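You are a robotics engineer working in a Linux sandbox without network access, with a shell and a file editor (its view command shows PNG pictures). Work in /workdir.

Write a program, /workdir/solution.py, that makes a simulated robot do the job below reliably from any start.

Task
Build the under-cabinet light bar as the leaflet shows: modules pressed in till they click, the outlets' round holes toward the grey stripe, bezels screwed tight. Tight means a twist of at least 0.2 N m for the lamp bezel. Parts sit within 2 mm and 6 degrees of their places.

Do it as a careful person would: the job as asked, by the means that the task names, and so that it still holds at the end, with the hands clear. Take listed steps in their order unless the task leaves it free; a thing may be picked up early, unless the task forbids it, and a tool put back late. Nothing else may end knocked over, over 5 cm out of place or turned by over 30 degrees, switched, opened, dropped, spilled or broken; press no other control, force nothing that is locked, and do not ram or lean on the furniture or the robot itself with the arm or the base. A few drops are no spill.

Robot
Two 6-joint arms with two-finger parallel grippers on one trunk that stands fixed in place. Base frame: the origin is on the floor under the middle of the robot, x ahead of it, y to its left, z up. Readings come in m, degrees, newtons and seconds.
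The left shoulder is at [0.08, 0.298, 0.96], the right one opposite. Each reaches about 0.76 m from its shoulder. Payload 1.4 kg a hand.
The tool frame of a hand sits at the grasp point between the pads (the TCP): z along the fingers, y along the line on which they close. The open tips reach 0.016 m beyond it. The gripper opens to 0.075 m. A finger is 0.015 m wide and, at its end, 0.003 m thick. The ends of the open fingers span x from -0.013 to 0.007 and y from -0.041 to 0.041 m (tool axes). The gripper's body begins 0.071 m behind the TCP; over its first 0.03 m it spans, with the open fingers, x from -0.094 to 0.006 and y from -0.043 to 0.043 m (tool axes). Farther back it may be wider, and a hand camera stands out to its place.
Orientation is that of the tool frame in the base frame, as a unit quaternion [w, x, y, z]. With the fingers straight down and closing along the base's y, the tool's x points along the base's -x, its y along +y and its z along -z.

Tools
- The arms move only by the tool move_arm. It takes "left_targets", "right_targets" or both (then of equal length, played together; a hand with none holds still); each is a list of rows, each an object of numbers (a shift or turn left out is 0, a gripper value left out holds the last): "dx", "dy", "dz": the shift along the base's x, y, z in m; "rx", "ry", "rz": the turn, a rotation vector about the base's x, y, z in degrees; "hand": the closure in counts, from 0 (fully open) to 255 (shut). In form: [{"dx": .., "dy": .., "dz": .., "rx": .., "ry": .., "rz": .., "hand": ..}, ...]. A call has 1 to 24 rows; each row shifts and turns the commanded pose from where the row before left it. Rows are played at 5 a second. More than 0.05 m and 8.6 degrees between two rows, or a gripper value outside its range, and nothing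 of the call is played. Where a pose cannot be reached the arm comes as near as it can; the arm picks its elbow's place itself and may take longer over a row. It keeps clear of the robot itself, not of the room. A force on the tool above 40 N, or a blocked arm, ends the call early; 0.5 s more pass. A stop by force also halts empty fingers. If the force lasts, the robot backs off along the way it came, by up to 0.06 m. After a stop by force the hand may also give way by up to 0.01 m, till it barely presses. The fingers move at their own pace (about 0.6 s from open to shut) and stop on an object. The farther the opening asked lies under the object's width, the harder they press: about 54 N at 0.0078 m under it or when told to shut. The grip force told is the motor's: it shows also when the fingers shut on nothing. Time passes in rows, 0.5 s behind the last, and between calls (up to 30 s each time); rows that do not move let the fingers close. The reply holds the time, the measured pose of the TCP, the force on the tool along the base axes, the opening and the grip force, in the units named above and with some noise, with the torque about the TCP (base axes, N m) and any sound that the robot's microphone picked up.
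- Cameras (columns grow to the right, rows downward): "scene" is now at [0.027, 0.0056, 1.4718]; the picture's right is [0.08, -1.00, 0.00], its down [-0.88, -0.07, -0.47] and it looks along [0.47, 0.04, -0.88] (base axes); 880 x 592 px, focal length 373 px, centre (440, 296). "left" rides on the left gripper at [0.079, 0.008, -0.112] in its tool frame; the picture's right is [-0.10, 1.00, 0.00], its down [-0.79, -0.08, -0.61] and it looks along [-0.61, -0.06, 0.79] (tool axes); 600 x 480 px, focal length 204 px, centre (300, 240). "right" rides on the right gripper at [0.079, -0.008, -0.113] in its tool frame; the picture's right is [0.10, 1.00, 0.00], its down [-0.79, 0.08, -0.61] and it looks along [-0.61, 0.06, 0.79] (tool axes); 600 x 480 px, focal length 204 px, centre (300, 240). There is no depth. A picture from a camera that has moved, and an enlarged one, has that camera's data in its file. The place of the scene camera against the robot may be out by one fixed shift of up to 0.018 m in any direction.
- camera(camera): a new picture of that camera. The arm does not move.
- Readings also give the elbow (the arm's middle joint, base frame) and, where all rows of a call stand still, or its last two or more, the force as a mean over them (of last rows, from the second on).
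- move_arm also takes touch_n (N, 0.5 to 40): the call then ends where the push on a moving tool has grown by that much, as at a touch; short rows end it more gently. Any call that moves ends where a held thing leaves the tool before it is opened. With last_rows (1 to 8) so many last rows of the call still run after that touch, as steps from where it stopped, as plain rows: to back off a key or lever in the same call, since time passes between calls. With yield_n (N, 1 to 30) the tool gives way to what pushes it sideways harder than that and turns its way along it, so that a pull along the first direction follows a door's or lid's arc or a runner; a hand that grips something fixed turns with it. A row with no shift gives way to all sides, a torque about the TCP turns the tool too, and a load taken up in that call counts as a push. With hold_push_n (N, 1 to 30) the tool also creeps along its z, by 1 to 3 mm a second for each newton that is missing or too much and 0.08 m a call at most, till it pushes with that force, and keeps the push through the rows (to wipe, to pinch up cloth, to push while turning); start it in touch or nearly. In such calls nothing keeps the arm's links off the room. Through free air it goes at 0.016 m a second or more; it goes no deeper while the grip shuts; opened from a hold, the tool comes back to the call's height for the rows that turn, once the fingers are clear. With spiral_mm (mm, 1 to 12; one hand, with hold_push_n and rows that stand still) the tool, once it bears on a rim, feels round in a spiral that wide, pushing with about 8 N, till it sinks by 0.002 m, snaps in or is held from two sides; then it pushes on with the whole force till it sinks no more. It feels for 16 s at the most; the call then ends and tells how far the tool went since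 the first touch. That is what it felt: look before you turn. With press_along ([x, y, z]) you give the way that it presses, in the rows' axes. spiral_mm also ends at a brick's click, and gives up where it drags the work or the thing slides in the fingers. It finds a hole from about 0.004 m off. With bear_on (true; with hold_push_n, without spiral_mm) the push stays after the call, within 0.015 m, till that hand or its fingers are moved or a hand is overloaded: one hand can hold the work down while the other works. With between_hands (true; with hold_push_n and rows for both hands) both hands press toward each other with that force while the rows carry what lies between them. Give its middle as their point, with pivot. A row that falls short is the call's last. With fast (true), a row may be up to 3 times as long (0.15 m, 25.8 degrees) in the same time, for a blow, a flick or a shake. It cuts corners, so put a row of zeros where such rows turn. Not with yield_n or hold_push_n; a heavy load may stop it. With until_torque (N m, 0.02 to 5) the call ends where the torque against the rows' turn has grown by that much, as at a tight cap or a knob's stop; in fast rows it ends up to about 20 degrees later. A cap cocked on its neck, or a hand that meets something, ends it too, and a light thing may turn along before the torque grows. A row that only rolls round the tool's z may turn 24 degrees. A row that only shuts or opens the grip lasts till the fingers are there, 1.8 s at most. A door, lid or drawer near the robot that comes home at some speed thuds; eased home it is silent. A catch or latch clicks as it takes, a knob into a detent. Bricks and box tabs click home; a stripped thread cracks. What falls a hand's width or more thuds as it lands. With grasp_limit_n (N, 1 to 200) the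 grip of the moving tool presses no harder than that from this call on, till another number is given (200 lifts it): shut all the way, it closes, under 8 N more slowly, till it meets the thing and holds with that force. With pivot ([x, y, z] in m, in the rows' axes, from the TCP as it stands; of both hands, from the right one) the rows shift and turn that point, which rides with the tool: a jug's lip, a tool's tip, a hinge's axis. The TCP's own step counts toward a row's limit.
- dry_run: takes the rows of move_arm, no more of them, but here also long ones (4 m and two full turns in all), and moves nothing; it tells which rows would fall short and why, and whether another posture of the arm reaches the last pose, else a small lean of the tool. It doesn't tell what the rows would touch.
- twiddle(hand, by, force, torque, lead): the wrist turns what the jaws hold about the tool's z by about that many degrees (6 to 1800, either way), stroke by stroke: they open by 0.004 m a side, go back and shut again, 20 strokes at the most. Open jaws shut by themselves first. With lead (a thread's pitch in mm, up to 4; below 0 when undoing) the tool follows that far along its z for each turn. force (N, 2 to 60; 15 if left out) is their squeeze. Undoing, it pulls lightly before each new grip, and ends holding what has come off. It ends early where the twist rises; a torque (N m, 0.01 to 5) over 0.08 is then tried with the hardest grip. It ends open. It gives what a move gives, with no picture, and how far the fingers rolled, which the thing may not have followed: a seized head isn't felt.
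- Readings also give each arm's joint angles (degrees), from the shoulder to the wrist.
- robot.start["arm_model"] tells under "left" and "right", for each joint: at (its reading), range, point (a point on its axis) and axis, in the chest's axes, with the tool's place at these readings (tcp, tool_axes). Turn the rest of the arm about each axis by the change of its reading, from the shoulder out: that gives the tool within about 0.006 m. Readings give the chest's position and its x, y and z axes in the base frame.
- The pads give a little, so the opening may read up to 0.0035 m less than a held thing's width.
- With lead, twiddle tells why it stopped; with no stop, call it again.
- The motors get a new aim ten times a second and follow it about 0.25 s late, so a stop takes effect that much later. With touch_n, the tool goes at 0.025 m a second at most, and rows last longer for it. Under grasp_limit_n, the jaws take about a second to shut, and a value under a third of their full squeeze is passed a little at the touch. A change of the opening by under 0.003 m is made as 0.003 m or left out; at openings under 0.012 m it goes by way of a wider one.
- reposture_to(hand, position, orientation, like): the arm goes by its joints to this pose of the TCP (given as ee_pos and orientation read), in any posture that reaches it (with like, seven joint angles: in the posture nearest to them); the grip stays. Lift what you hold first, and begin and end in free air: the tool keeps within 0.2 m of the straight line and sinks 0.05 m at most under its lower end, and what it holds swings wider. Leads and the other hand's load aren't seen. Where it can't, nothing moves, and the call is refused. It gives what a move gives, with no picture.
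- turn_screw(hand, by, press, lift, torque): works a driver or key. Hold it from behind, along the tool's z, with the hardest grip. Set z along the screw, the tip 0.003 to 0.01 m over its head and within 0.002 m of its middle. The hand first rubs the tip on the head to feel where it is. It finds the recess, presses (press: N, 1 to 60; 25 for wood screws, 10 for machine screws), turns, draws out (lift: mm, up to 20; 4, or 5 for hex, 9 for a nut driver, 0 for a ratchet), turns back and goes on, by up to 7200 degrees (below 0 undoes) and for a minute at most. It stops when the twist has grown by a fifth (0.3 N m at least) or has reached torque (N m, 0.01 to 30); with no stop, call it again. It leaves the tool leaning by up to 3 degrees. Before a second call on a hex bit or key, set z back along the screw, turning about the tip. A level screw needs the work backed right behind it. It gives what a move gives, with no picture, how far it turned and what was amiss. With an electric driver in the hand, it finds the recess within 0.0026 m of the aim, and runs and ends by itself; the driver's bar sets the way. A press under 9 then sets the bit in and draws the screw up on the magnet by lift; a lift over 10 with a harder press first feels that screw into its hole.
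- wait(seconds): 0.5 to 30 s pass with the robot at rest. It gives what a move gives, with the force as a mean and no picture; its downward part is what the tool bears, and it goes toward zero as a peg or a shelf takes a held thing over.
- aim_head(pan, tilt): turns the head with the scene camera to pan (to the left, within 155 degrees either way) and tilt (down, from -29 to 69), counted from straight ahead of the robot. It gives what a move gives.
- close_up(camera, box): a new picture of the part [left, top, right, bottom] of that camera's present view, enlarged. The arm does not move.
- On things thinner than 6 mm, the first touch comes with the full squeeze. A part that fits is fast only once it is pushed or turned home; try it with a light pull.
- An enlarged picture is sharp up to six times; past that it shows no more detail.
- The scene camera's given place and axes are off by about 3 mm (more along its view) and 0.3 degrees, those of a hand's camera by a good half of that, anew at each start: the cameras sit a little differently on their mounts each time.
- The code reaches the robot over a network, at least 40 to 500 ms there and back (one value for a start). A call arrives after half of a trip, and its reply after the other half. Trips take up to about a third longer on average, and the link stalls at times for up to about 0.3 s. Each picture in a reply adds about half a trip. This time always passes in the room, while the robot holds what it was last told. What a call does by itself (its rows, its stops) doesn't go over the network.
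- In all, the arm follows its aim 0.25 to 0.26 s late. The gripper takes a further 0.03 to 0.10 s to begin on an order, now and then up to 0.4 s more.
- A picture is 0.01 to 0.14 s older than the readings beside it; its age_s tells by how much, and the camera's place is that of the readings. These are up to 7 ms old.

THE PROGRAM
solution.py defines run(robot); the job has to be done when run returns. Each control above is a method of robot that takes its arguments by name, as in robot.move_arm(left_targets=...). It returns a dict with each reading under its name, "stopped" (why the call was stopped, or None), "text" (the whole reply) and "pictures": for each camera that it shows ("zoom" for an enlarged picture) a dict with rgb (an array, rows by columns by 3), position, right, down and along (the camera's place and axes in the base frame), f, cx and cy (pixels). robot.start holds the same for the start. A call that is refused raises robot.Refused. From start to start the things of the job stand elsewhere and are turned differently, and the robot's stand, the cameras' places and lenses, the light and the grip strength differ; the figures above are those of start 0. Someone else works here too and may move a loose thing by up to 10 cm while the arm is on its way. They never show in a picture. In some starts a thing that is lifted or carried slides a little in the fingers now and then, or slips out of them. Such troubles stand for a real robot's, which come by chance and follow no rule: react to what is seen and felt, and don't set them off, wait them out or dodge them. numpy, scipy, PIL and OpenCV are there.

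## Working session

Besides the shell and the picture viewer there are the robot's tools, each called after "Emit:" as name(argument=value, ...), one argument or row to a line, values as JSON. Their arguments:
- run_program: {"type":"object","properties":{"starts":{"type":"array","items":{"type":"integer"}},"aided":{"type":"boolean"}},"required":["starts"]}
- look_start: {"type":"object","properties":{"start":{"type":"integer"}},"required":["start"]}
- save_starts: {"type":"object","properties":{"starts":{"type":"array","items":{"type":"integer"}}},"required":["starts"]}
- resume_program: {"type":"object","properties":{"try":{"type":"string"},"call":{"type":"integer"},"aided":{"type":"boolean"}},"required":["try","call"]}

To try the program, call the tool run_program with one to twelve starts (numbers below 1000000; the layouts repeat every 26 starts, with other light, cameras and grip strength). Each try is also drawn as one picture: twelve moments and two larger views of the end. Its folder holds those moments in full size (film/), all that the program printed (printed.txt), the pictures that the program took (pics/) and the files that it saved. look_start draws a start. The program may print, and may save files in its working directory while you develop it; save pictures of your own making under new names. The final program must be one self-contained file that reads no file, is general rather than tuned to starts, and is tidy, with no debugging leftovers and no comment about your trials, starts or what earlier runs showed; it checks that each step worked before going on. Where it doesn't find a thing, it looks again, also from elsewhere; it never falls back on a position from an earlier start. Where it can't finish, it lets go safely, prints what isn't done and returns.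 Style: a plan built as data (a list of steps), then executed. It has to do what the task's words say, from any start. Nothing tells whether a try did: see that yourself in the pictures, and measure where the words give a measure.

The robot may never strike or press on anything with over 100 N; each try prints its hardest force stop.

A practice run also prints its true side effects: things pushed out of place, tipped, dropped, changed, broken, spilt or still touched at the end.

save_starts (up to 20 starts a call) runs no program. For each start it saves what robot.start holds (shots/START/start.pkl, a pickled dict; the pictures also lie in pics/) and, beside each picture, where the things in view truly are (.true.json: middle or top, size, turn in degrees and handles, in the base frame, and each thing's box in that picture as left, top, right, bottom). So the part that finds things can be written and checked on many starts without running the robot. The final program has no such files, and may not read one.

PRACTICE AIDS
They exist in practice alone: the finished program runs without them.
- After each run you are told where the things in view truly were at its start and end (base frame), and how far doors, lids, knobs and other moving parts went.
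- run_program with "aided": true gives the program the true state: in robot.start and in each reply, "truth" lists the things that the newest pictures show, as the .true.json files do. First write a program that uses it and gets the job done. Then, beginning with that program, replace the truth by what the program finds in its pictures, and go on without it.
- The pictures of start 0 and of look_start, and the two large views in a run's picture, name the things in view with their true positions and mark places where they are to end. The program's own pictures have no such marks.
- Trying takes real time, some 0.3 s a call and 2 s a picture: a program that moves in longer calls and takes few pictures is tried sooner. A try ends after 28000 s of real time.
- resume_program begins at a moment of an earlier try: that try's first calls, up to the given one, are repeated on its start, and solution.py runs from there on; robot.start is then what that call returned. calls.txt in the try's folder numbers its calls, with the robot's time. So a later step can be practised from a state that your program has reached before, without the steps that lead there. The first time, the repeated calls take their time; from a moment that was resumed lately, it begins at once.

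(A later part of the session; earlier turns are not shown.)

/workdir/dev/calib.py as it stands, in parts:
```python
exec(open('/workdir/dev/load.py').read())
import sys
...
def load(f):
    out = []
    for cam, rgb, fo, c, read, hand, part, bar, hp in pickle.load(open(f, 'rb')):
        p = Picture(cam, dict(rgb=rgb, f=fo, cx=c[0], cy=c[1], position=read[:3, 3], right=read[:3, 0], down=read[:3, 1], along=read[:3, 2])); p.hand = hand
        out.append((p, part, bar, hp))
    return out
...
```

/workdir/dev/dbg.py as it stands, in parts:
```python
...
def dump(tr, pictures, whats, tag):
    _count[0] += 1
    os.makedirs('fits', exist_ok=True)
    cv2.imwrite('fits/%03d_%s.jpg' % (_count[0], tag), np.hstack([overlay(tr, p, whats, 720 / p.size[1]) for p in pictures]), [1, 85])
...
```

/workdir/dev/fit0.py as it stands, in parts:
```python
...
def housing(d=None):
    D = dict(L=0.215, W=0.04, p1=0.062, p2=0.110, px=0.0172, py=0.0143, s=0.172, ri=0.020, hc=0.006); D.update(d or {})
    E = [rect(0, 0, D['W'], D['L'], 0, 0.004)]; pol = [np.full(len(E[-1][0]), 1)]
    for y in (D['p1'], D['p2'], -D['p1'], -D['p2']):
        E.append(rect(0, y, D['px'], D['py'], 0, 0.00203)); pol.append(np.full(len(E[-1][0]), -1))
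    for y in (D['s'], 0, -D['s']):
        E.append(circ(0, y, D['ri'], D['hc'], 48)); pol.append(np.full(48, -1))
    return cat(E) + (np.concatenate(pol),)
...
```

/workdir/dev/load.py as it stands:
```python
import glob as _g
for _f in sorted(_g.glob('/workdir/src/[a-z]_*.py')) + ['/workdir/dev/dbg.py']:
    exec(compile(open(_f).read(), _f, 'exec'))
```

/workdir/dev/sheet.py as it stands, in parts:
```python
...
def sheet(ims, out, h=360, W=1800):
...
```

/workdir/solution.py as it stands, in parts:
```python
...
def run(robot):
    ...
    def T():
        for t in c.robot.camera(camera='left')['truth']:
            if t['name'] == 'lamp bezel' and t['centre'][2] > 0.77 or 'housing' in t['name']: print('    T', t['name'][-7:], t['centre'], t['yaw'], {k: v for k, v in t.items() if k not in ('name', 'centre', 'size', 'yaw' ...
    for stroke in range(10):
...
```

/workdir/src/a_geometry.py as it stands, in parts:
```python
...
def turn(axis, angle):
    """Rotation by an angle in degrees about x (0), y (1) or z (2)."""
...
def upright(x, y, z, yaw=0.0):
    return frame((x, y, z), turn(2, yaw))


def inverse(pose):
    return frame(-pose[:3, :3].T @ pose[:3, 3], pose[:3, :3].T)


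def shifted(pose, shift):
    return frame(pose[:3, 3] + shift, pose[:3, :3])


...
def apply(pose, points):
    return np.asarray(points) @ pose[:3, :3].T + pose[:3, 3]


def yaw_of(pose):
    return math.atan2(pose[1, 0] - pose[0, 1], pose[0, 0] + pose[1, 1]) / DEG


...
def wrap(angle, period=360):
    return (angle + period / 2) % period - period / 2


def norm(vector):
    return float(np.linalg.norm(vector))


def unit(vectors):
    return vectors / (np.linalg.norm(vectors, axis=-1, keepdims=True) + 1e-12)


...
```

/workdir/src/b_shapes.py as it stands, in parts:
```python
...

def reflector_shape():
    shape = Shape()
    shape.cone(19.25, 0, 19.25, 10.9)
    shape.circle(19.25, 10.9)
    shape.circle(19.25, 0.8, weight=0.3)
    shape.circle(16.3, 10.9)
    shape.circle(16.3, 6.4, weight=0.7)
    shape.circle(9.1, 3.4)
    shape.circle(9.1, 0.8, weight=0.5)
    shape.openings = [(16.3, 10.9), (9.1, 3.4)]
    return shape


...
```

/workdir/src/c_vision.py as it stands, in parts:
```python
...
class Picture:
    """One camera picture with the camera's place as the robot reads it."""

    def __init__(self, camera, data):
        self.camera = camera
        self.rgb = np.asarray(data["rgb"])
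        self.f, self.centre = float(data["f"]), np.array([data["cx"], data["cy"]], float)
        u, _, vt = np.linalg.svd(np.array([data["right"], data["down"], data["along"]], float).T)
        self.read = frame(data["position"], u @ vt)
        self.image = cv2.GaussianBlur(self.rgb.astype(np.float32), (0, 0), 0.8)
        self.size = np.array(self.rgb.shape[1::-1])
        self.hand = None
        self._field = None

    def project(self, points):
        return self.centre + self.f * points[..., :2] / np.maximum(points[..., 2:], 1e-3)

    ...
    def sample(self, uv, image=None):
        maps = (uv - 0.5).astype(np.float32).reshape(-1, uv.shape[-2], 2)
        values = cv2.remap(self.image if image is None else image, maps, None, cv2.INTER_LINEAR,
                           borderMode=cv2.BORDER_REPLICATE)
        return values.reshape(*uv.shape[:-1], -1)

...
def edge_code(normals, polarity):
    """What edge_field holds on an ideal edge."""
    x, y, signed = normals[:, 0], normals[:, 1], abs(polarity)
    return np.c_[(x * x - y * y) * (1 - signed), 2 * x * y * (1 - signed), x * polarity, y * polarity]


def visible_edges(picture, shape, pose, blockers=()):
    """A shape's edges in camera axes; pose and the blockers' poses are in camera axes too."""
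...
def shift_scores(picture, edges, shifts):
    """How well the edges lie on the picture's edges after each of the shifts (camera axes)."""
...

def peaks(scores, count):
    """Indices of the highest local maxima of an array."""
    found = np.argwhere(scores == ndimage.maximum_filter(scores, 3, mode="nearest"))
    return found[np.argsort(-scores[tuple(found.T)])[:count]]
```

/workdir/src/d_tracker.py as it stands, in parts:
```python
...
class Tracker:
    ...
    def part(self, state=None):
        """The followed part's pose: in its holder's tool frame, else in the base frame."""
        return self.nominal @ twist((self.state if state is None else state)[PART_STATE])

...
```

View /tmp/s.png

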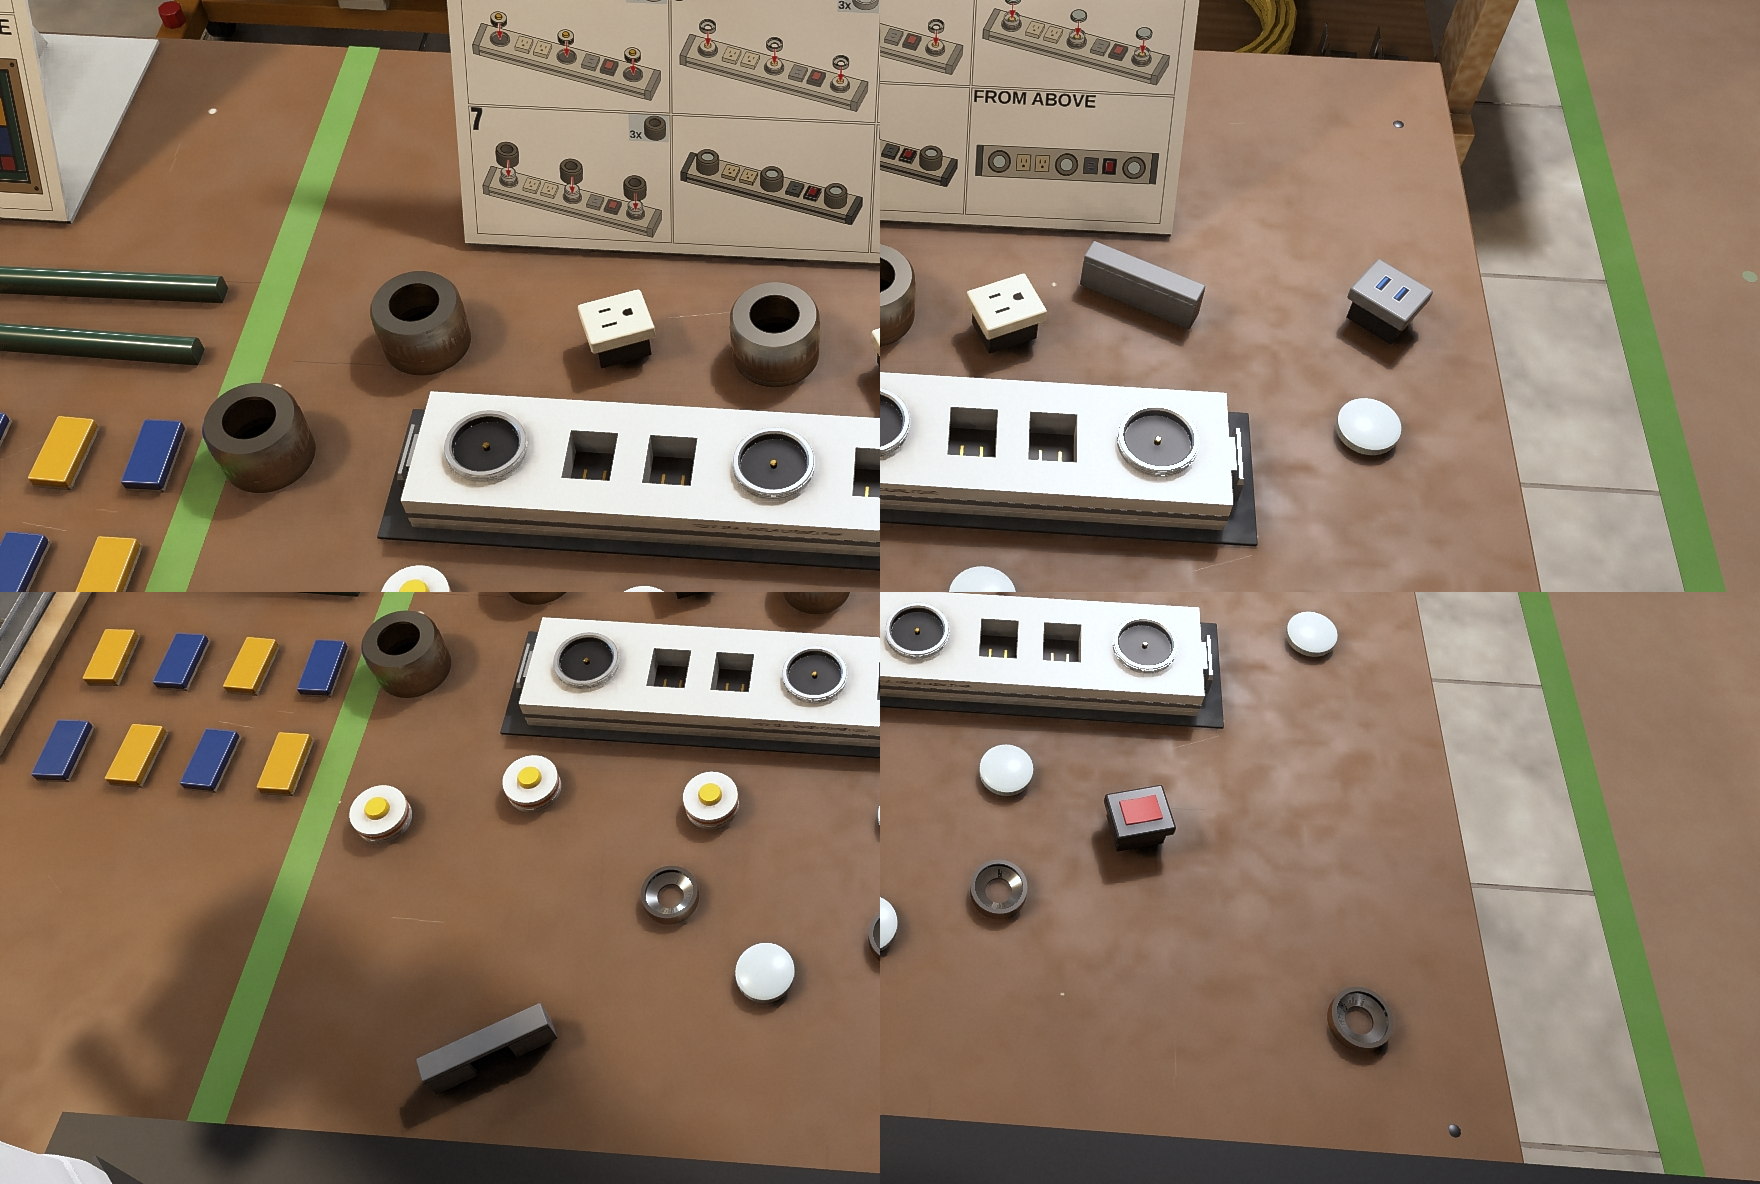

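```bash
cd /workdir; python - <<'EOF'
import re
s=open('src/c_vision.py').read()
s=s.replace('''    def __init__(self, camera, data):
        self.camera = camera
        self.rgb''','''    def __init__(self, camera, data):
        self.camera = camera
        self.rgb''')
open('src/c_vision.py','w').write(s)
EOF
cat > src/f_survey.py <<'EOF'
# ---------------------------------------------------------------- the table seen from the head

AREA_X, AREA_Y = (0.16, 0.82), (-0.60, 0.60)
MAP_SCALE = 1400
MODULES = ("outlet", "usb", "switch")
ROUND = ("lamp", "reflector", "lens", "bezel")
RIM = {"lamp": 15.6, "reflector": 10.9, "lens": 10.05, "bezel": 39, "outlet": 32.05, "cover": 29.9}
RADIUS = {"lamp": 19.5, "reflector": 19.5, "lens": 19.5, "bezel": 29, "outlet": 22, "usb": 22, "switch": 22,
          "cover": 16}


class Part:
    """A loose part. A sided part's yaw is open by a half turn while its facing is near 0."""

    def __init__(self, kind, pose, facing=0.0):
        self.kind, self.pose, self.facing = kind, pose, facing


def overhead(pictures, camera_pose):
    """The head's pictures joined into one that looks straight down from the same eye."""
    eye, axes = camera_pose[:3, 3], np.array([[0.0, -1, 0], [-1, 0, 0], [0, 0, -1]])
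    f, centre = MAP_SCALE * (eye[2] - TABLE_Z), MAP_SCALE * np.array([AREA_Y[1] - eye[1], AREA_X[1] - eye[0]])
    size = tuple(int(MAP_SCALE * np.ptp(span)) for span in (AREA_Y, AREA_X))
    rgb = np.zeros((size[1], size[0], 3), np.uint8)

    def lens(focal, middle):
        return np.array([[focal, 0, middle[0] - 0.5], [0, focal, middle[1] - 0.5], [0, 0, 1]])

    for picture in pictures:
        warp = lens(picture.f, picture.centre) @ camera_pose[:3, :3].T @ axes @ np.linalg.inv(lens(f, centre))
        cv2.warpPerspective(picture.rgb, warp, size, rgb, cv2.INTER_LINEAR | cv2.WARP_INVERSE_MAP,
                            cv2.BORDER_TRANSPARENT)
    return Picture("map", {"rgb": rgb, "f": f, "cx": centre[0], "cy": centre[1], "position": eye,
                           "right": axes[:, 0], "down": axes[:, 1], "along": axes[:, 2]})


def search_outline(view, samples, height, yaws, count):
    """The best upright poses anywhere on the table for level edges at one height."""
    field = cv2.resize(cv2.GaussianBlur(view.field(), (0, 0), 1.0), None, fx=0.5, fy=0.5,
                       interpolation=cv2.INTER_AREA)
    eye = view.read[:3, 3]
    scale = view.f / (eye[2] - height) / 2
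    scores = []
    for yaw in yaws:
        points, tangents = ((samples[:, k:k + 3] @ turn(2, yaw).T)[:, 1::-1] * -1 for k in (0, 3))
        pixels = np.rint(points * scale).astype(int)
        half = abs(pixels).max(0)
        template = np.zeros((2 * half[1] + 1, 2 * half[0] + 1, 4), np.float32)
        code = edge_code(np.c_[tangents[:, 1], -tangents[:, 0]], samples[:, 9]) / len(samples)
        np.add.at(template, tuple((pixels + half).T[::-1]), code)
        padded = cv2.copyMakeBorder(field, half[1], half[1], half[0], half[0], cv2.BORDER_CONSTANT)
        scores.append(cv2.matchTemplate(padded, template, cv2.TM_CCORR))
    scores = np.array(scores)
    best = scores.max(0)
    found = []
    for row, column in peaks(best, count, 15):
        y, x = eye[1::-1] - (np.array([column, row]) + 0.5 - view.centre / 2) / scale
        found.append((best[row, column], x, y, yaws[scores[:, row, column].argmax()]))
    return found


def find_bar(view):
    """Score, place and yaw of the housing."""
    return search_outline(view, BAR.samples, BAR_Z, np.arange(-30, 30.1, 1.0), 1)[0]


def match_shape(view, shape, x, y, yaws, span, blockers):
    """Score and pose of the best fit of a whole upright shape near a place."""
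    back = inverse(view.read)
    steps = np.arange(-span, span + 0.1) * MM
    shifts = np.array([(a, b, 0) for a in steps for b in steps])
    best = (0.0, None)
    for yaw in yaws:
        pose = upright(x, y, TABLE_Z, yaw)
        edges = visible_edges(view, shape, back @ pose, blockers)
        if len(edges) > 40:
            scores = shift_scores(view, edges, shifts @ back[:3, :3].T)
            if scores.max() > best[0]:
                best = (float(scores.max()), shifted(pose, shifts[scores.argmax()]))
    return best


def colours(picture, pose, points):
    """Colours at points (mm) of a thing whose pose is given in the camera's axes."""
    return picture.sample(picture.project(apply(pose, np.array(points, float) * MM))[None])[0]


def ring(radius, z):
    return [(radius * math.cos(a), radius * math.sin(a), z) for a in np.arange(12) * np.pi / 6]


def patch(x, y, z, count=5):
    return list(itertools.product(*(np.linspace(np.min(v), np.max(v), count if np.ptp(v) else 1) for v in (x, y, z))))


def find_parts(view, bar, debug=None):
    """Every upright part on the table."""
    blockers = [(BAR, inverse(view.read) @ bar, 1 * MM)]
    candidates = []
    for kind, height in RIM.items():
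        shape = SHAPES[kind]
        top = shape.samples[(abs(shape.samples[:, 2] - height * MM) < 0.2 * MM) & (shape.samples[:, 5] == 0)]
        step = {"outlet": 7.5, "cover": 4.0}.get(kind, 180.0)
        for score, x, y, yaw in search_outline(view, top, TABLE_Z + height * MM, np.arange(0, 180, step), 30):
            near = apply(inverse(bar), (x, y, 0))
            if score > 0.15 and (abs(near[0]) > 45 * MM or abs(near[1]) > (BAR_END + 5) * MM):
                yaws = yaw + (np.array([-0.35, 0, 0.35]) * step if kind not in ROUND else np.zeros(1))
                if kind == "cover":
                    yaws = np.r_[yaws, yaws + 180]
                found = match_shape(view, shape, x, y, yaws, 3, blockers)
                if found[1] is not None:
                    candidates.append((*found, kind, score))
    return candidates
EOF
python - <<'EOF'
s=open('/workdir/src/c_vision.py').read()
s=s.replace('''def peaks(scores, count):''','''def peaks(scores, count, width=3):''').replace('maximum_filter(scores, 3,','maximum_filter(scores, width,')
open('/workdir/src/c_vision.py','w').write(s)
EOF
cat > dev/t_survey.py <<'EOF'
exec(open('/workdir/dev/load.py').read())
import json, sys
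from PIL import Image
def loadpic(f, cam='scene'):
    d = json.load(open(f.replace('.png', '.json'))); d['rgb'] = np.array(Image.open(f).convert('RGB')); return Picture(cam, d)
def view_of(s):
    pics = [loadpic(f) for f in sorted(glob.glob('/workdir/runs/005_start%d/pics/00[3-7]*.png' % s))]
    return overhead(pics, pics[0].read)
NAMES = {'reflector': 'reflector', 'frosted lens': 'lens', 'end cover': 'cover', 'lamp module': 'lamp', 'lamp bezel': 'bezel', 'outlet module': 'outlet', 'charger module': 'usb', 'switch module': 'switch'}
def truth_of(s):
    seen = {}
    for f in sorted(glob.glob('/workdir/shots/%d/pics/*.true.json' % s)):
        d = json.load(open(f)); d = d if isinstance(d, list) else d.get('things', d)
        for t in d: seen[(NAMES.get(t['name']), tuple(t.get('centre', t.get('middle'))))] = t
    return [(k[0], np.array(k[1]), t['yaw']) for k, t in seen.items()]
EOF
cat > /tmp/t.py <<'EOF'
exec(open('/workdir/dev/t_survey.py').read())
out=[]
for s in range(12):
    t=time.time(); v=view_of(s); b=find_bar(v); t1=time.time(); bar=upright(b[1],b[2],BAR_Z,b[3]); c=find_parts(v,bar)
    print(s, np.round(b,3).tolist(), '%.1f %.1f'%(t1-t,time.time()-t1), len(c))
    out.append((s,bar,c))
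    if s==6: cv2.imwrite('/tmp/m.png', v.rgb[:,:,::-1])
pickle.dump(out,open('/tmp/cands.pkl','wb'))
EOF
python /tmp/t.py
```

```text
0 [0.573, 0.525, 0.114, 0.0] 4.1 5.3 143
1 [0.525, 0.52, 0.072, 0.0] 3.9 5.4 148
2 [0.558, 0.529, 0.021, 0.0] 4.0 5.3 144
3 [0.503, 0.518, 0.127, 0.0] 3.7 5.0 143
4 [0.574, 0.53, -0.036, 0.0] 3.9 5.1 147
5 [0.502, 0.518, -0.08, 0.0] 3.6 5.0 151
6 [0.513, 0.517, 0.066, 0.0] 4.0 5.1 149
7 [0.504, 0.566, -0.025, 0.0] 3.8 5.4 149
8 [0.556, 0.582, 0.016, 1.0] 3.6 5.1 142
9 [0.534, 0.567, 0.071, 1.0] 3.9 5.2 144
10 [0.53, 0.573, -0.029, 0.0] 3.8 5.2 148
11 [0.551, 0.522, -0.029, 0.0] 3.8 5.1 143
```

View /tmp/m.png

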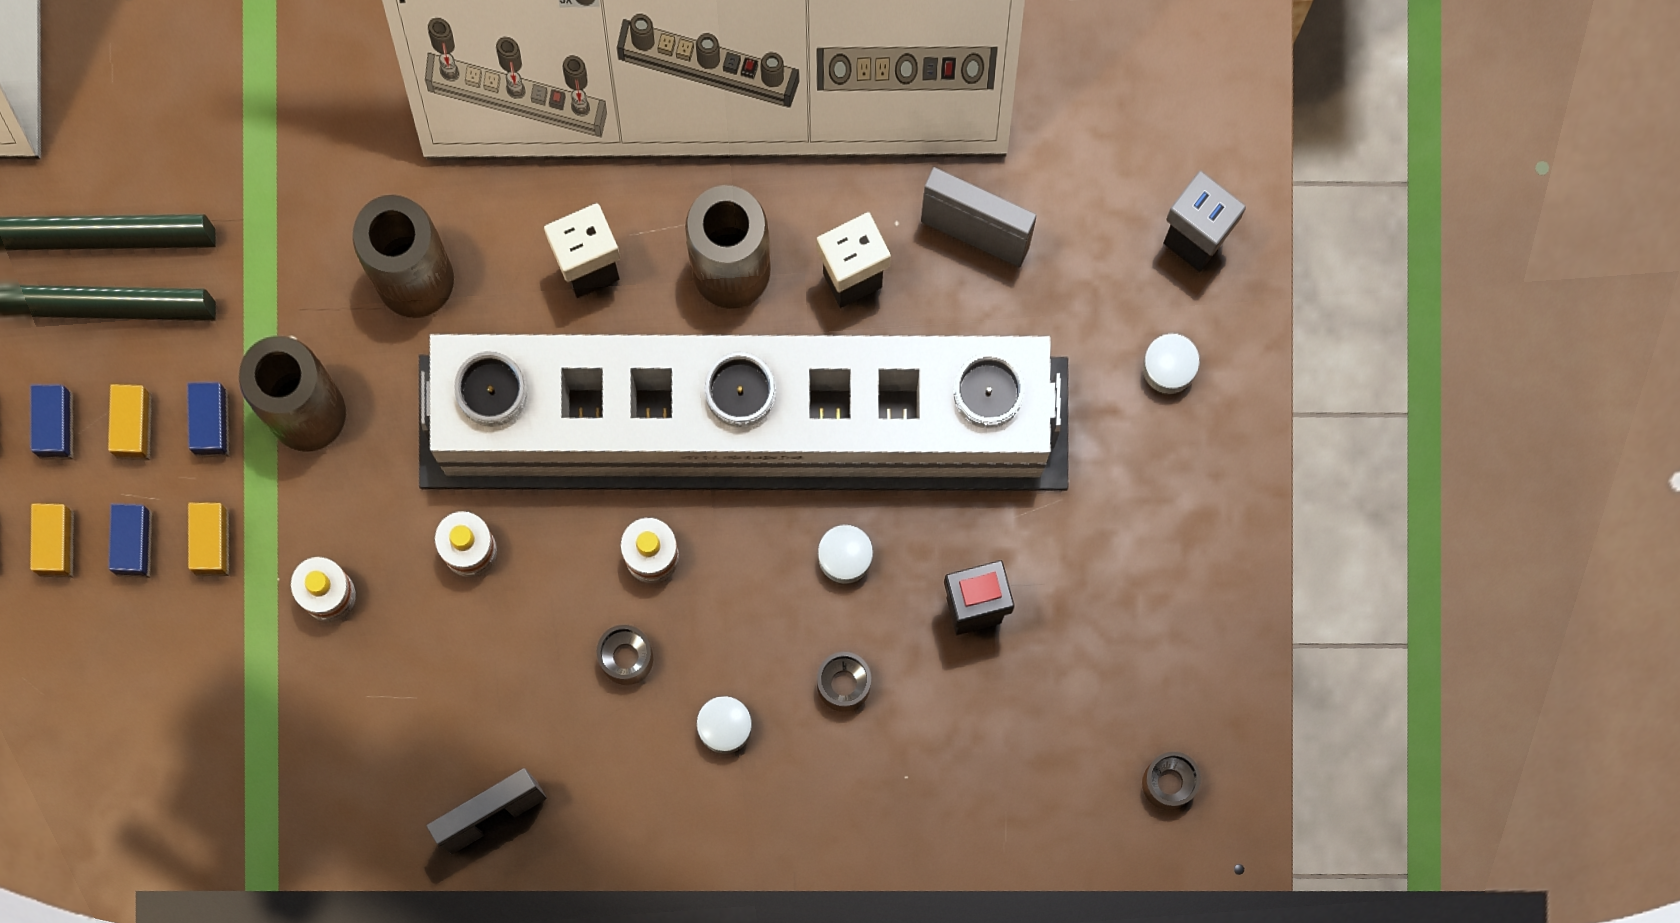

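```bash
cd /workdir; cat > /tmp/t.py <<'EOF'
exec(open('/workdir/dev/t_survey.py').read())
res={}; crops=[]
for s,bar,c in pickle.load(open('/tmp/cands.pkl','rb')):
    T=truth_of(s); v=view_of(s)
    P=v.project(apply(inverse(v.read),[[bar[0,3]+0.30,bar[1,3]+0.0,0.74],[bar[0,3],bar[1,3],0.77]])).astype(int)
    a=v.rgb[0:170,max(0,P[0,0]-20):P[0,0]+330]; b=v.rgb[P[1,1]+30:P[1,1]+100,P[1,0]-175:P[1,0]+175]; crops.append(np.vstack([a,b])[:,:,::-1])
    for sc,pose,kind,top in c:
        d=[norm(pose[:2,3]-t[1][:2]) for t in T]; k=int(np.argmin(d))
        lab=T[k][0] if d[k]<0.016 else ('near' if d[k]<0.06 else 'none')
        res.setdefault((kind,lab),[]).append((round(sc,2),round(float(top),2)))
for k in sorted(res):
    r=sorted(res[k])
    print(k,len(r), 'low' if k[0]==k[1] else 'high', r[:5] if k[0]==k[1] else r[::-1][:(3 if k!=('outlet','none') else 30)])
sys.path.insert(0,'dev'); import sheet; sheet.sheet(crops,'/tmp/s.png',240,1500)
EOF
python /tmp/t.py
```

```text
('bezel', 'bezel') 36 low [(0.61, 0.33), (0.68, 0.62), (0.7, 0.52), (0.71, 0.63), (0.71, 0.68)]
('bezel', 'lamp') 4 high [(0.3, 0.3), (0.24, 0.27), (0.24, 0.27)]
('bezel', 'near') 148 high [(0.42, 0.44), (0.37, 0.4), (0.36, 0.42)]
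('bezel', 'none') 36 high [(0.36, 0.38), (0.33, 0.39), (0.3, 0.41)]
('bezel', 'reflector') 5 high [(0.33, 0.35), (0.32, 0.38), (0.32, 0.34)]
('cover', 'cover') 24 low [(0.55, 0.74), (0.61, 0.73), (0.62, 0.64), (0.62, 0.71), (0.62, 0.72)]
('cover', 'near') 70 high [(0.55, 0.63), (0.52, 0.54), (0.41, 0.55)]
('cover', 'none') 261 high [(0.54, 0.63), (0.53, 0.68), (0.53, 0.65)]
('lamp', 'bezel') 23 high [(0.36, 0.36), (0.36, 0.34), (0.36, 0.34)]
('lamp', 'lamp') 38 low [(0.36, 0.27), (0.36, 0.29), (0.79, 0.73), (0.79, 0.78), (0.8, 0.77)]
('lamp', 'lens') 36 high [(0.71, 0.57), (0.69, 0.54), (0.68, 0.57)]
('lamp', 'near') 47 high [(0.43, 0.41), (0.43, 0.39), (0.42, 0.35)]
('lamp', 'none') 124 high [(0.44, 0.31), (0.39, 0.39), (0.39, 0.28)]
('lamp', 'outlet') 8 high [(0.33, 0.33), (0.33, 0.32), (0.33, 0.28)]
('lamp', 'reflector') 32 high [(0.64, 0.55), (0.63, 0.55), (0.62, 0.58)]
('lens', 'bezel') 12 high [(0.43, 0.39), (0.4, 0.36), (0.39, 0.42)]
('lens', 'lamp') 37 high [(0.89, 0.8), (0.88, 0.83), (0.88, 0.83)]
('lens', 'lens') 36 low [(0.79, 0.77), (0.79, 0.79), (0.8, 0.8), (0.8, 0.8), (0.82, 0.81)]
('lens', 'near') 68 high [(0.58, 0.51), (0.55, 0.48), (0.53, 0.5)]
('lens', 'none') 99 high [(0.53, 0.43), (0.5, 0.44), (0.48, 0.42)]
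('lens', 'outlet') 22 high [(0.46, 0.36), (0.44, 0.35), (0.44, 0.35)]
('lens', 'reflector') 36 high [(0.86, 0.87), (0.86, 0.84), (0.84, 0.85)]
('outlet', 'lamp') 4 high [(0.38, 0.41), (0.36, 0.44), (0.27, 0.44)]
('outlet', 'lens') 8 high [(0.43, 0.46), (0.38, 0.43), (0.34, 0.44)]
('outlet', 'near') 56 high [(0.75, 0.71), (0.58, 0.69), (0.54, 0.67)]
('outlet', 'none') 134 high [(0.72, 0.72), (0.7, 0.74), (0.69, 0.68), (0.68, 0.69), (0.67, 0.64), (0.66, 0.66), (0.65, 0.71), (0.65, 0.62), (0.62, 0.73), (0.62, 0.65), (0.6, 0.67), (0.6, 0.64), (0.59, 0.72), (0.59, 0.71), (0.59, 0.65), (0.58, 0.69), (0.58, 0.62), (0.55, 0.67), (0.55, 0.66), (0.54, 0.67), (0.51, 0.63), (0.51, 0.55), (0.5, 0.63), (0.5, 0.58), (0.48, 0.6), (0.46, 0.49), (0.43, 0.75), (0.41, 0.76), (0.38, 0.55), (0.37, 0.57)]
('outlet', 'outlet') 25 low [(0.46, 0.42), (0.57, 0.73), (0.62, 0.77), (0.62, 0.81), (0.63, 0.68)]
('outlet', 'reflector') 4 high [(0.39, 0.5), (0.37, 0.44), (0.36, 0.48)]
('reflector', 'bezel') 10 high [(0.4, 0.47), (0.39, 0.46), (0.39, 0.46)]
('reflector', 'lamp') 36 high [(0.56, 0.49), (0.54, 0.51), (0.54, 0.51)]
('reflector', 'lens') 36 high [(0.47, 0.58), (0.46, 0.59), (0.46, 0.58)]
('reflector', 'near') 51 high [(0.41, 0.51), (0.41, 0.47), (0.41, 0.46)]
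('reflector', 'none') 135 high [(0.41, 0.38), (0.38, 0.4), (0.38, 0.39)]
('reflector', 'outlet') 14 high [(0.27, 0.3), (0.27, 0.3), (0.26, 0.36)]
('reflector', 'reflector') 36 low [(0.46, 0.55), (0.47, 0.53), (0.48, 0.53), (0.49, 0.56), (0.5, 0.53)]
```

View /tmp/s.png

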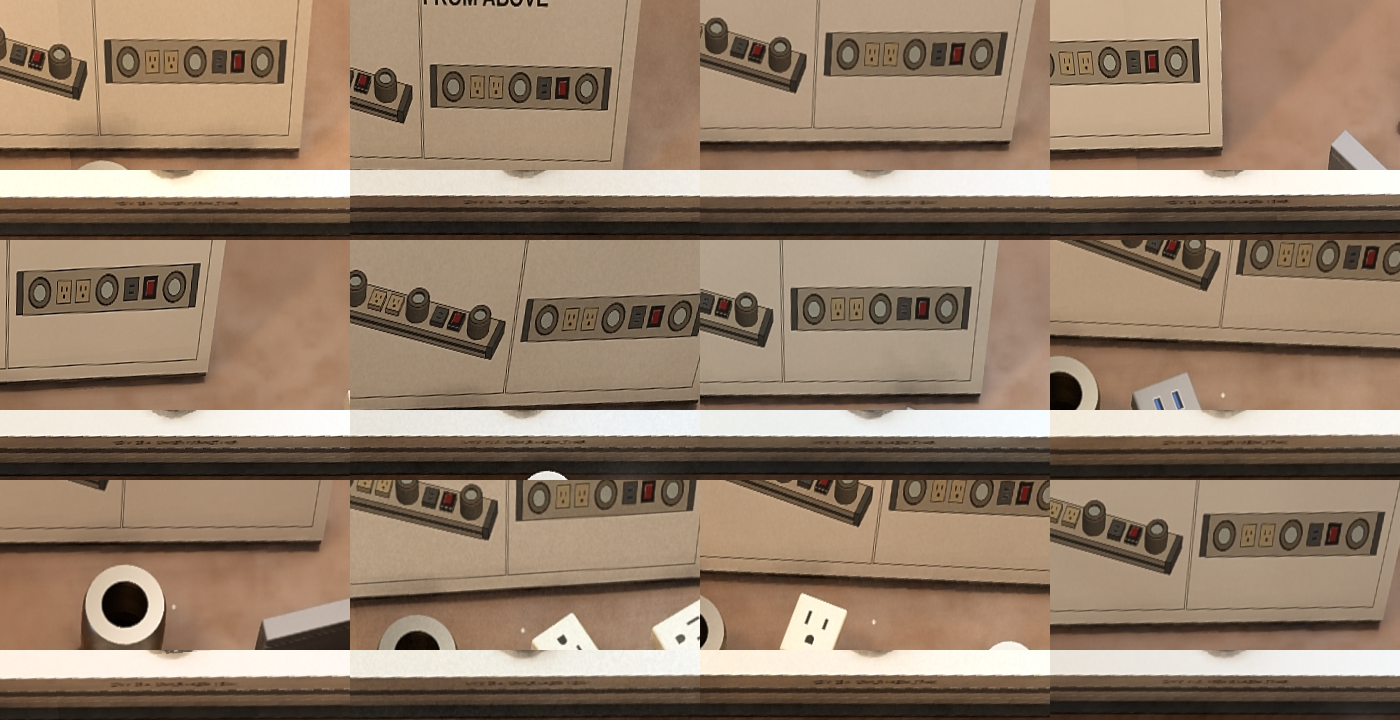

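```bash
cd /workdir; cat > /tmp/t.py <<'EOF'
exec(open('/workdir/dev/t_survey.py').read())
rows=[]; ims=[]
for s,bar,c in pickle.load(open('/tmp/cands.pkl','rb')):
    T=truth_of(s); v=view_of(s); back=inverse(v.read)
    tab=np.median(colours(v,back@bar,patch((-330,-60),(-215,215),-33,20)),axis=0)
    def feat(pose,pts):
        L=np.log(np.median(colours(v,back@pose,pts),axis=0)+4)-np.log(tab+4); return np.round([L.mean(),L[0]-L[2],L[1]-(L[0]+L[2])/2],2)
    for sc,pose,kind,top in c:
        d=[norm(pose[:2,3]-t[1][:2]) for t in T]; k=int(np.argmin(d))
        lab=T[k][0] if d[k]<0.016 else 'none'
        if sc<0.43: continue
        h=RIM[kind]
        if kind=='lens': f=np.r_[feat(pose,ring(3,17)),feat(pose,ring(15,12))]
        elif kind=='bezel': f=np.r_[feat(pose,ring(8,39)),feat(pose,ring(21,39))]
        elif kind=='outlet': f=np.r_[feat(pose,patch((-9,9),(-6,6),34)),feat(pose,[(x,y,32) for x in (-17,17) for y in (-13,0,13)])]
        elif kind=='cover': f=np.r_[feat(pose,patch((-35,35),(-3,3),30)),feat(pose,patch((-35,35),0,12))]
        else: continue
        rows.append((kind,lab,s,sc,top,pose,f))
        if kind in('outlet','cover') and lab!=kind and sc>0.46:
            u=v.project(apply(back@pose,[0,0,0.02])).astype(int); im=cv2.getRectSubPix(v.rgb[:,:,::-1].copy(),(130,130),(float(u[0]),float(u[1])))
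            cv2.putText(im,'%s %.2f'%(kind[0],sc),(2,12),0,0.45,(0,255,255)); cv2.putText(im,'%.1f %.1f %.1f'%tuple(f[:3]),(2,112),0,0.42,(255,0,255));cv2.putText(im,'%.1f %.1f %.1f'%tuple(f[3:]),(2,126),0,0.42,(255,0,255)); ims.append(im)
np.set_printoptions(precision=2)
for key in sorted({r[:2] for r in rows}):
    F=np.array([np.r_[r[3:5],r[6]] for r in rows if r[:2]==key]); print(key,len(F)); print('   ',F.min(0)); print('   ',F.max(0))
sys.path.insert(0,'dev'); import sheet; sheet.sheet(ims,'/tmp/s.png',130,1700)
EOF
python /tmp/t.py
```

```text
('bezel', 'bezel') 36
    [ 0.61  0.33 -2.88 -0.31 -0.1  -0.42 -0.57  0.  ]
    [ 0.9   0.86 -1.71  0.6   0.13  0.87 -0.14  0.04]
('cover', 'cover') 24
    [ 0.55  0.64  0.01 -0.58 -0.02 -1.22 -0.53 -0.03]
    [ 0.74  0.75  0.61 -0.41  0.01  0.42 -0.03  0.02]
('cover', 'none') 25
    [ 0.43  0.54 -1.38 -0.53 -0.01 -1.16 -0.52 -0.02]
    [0.55 0.68 0.4  0.07 0.22 0.41 0.19 0.02]
('lens', 'lamp') 37
    [ 0.54  0.36  0.31 -0.54  0.01 -0.11 -0.69 -0.01]
    [ 0.89  0.85  0.84  0.85  0.59  0.88 -0.09  0.03]
('lens', 'lens') 36
    [ 0.79  0.77  0.66 -0.73 -0.01  0.65 -0.69  0.  ]
    [ 0.94  0.87  0.92 -0.54  0.02  0.83 -0.53  0.03]
('lens', 'none') 16
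    [ 0.43  0.33 -1.85 -0.52 -0.35 -1.23 -0.42 -0.06]
    [0.58 0.51 0.84 0.35 0.06 0.23 0.36 0.19]
('lens', 'outlet') 3
    [ 0.44  0.35  0.72 -0.56  0.02  0.71 -0.57  0.02]
    [ 0.46  0.36  0.87 -0.54  0.02  0.87 -0.54  0.02]
('lens', 'reflector') 36
    [ 0.48  0.54 -0.67 -0.48 -0.04 -0.32 -0.59 -0.07]
    [ 0.86  0.87  0.24 -0.05  0.02  0.57 -0.29  0.02]
('outlet', 'none') 32
    [ 0.43  0.49 -1.67 -0.61 -0.45 -0.99 -0.59 -0.04]
    [0.75 0.75 0.86 0.49 0.06 0.74 0.33 0.04]
('outlet', 'outlet') 25
    [ 0.46  0.42  0.67 -0.74 -0.01  0.32 -0.74 -0.01]
    [ 0.78  0.84  0.91 -0.42  0.05  0.91 -0.42  0.05]
```

View /tmp/s.png

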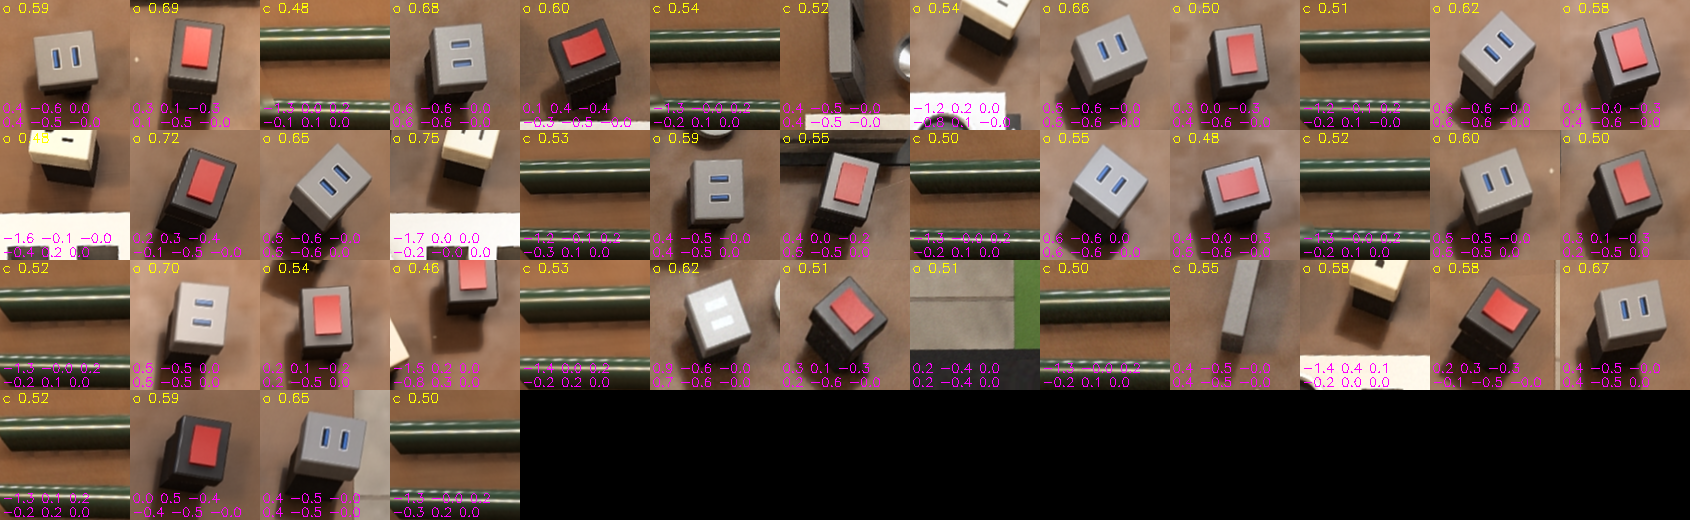

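```bash
cd /workdir; cat > /tmp/t.py <<'EOF'
exec(open('/workdir/dev/t_survey.py').read())
ims=[]
for s,bar,c in pickle.load(open('/tmp/cands.pkl','rb')):
    T=truth_of(s); v=view_of(s); back=inverse(v.read)
    for t in T:
        if t[0]!='cover': continue
        sc,pose=max([(a[0],a[1]) for a in c if a[2]=='cover' and norm(a[1][:2,3]-t[1][:2])<0.016],key=lambda a:a[0])
        pose=upright(*pose[:3,3],yaw_of(pose)+wrap(t[2]+90-yaw_of(pose)+90,360)//180*180)
        u=v.project(apply(back@pose,[0,0,0.015])); im=cv2.getRectSubPix(v.rgb[:,:,::-1].copy(),(140,140),(float(u[0]),float(u[1])))
        im=cv2.resize((255*(im/255.)**0.7).astype(np.uint8),None,fx=1.5,fy=1.5,interpolation=cv2.INTER_CUBIC)
        eye=unit(inverse(back@pose)[:3,3])
        cv2.putText(im,'%d ey %.2f dyaw %d'%(s,eye[1],wrap(yaw_of(pose)-t[2]-90)),(2,12),0,0.5,(0,255,255)); ims.append((eye[1],im))
sys.path.insert(0,'dev'); import sheet; sheet.sheet([i for _,i in sorted(ims,key=lambda a:a[0])],'/tmp/s.png',210,1700)
EOF
python /tmp/t.py
```

```text
(no output)
```

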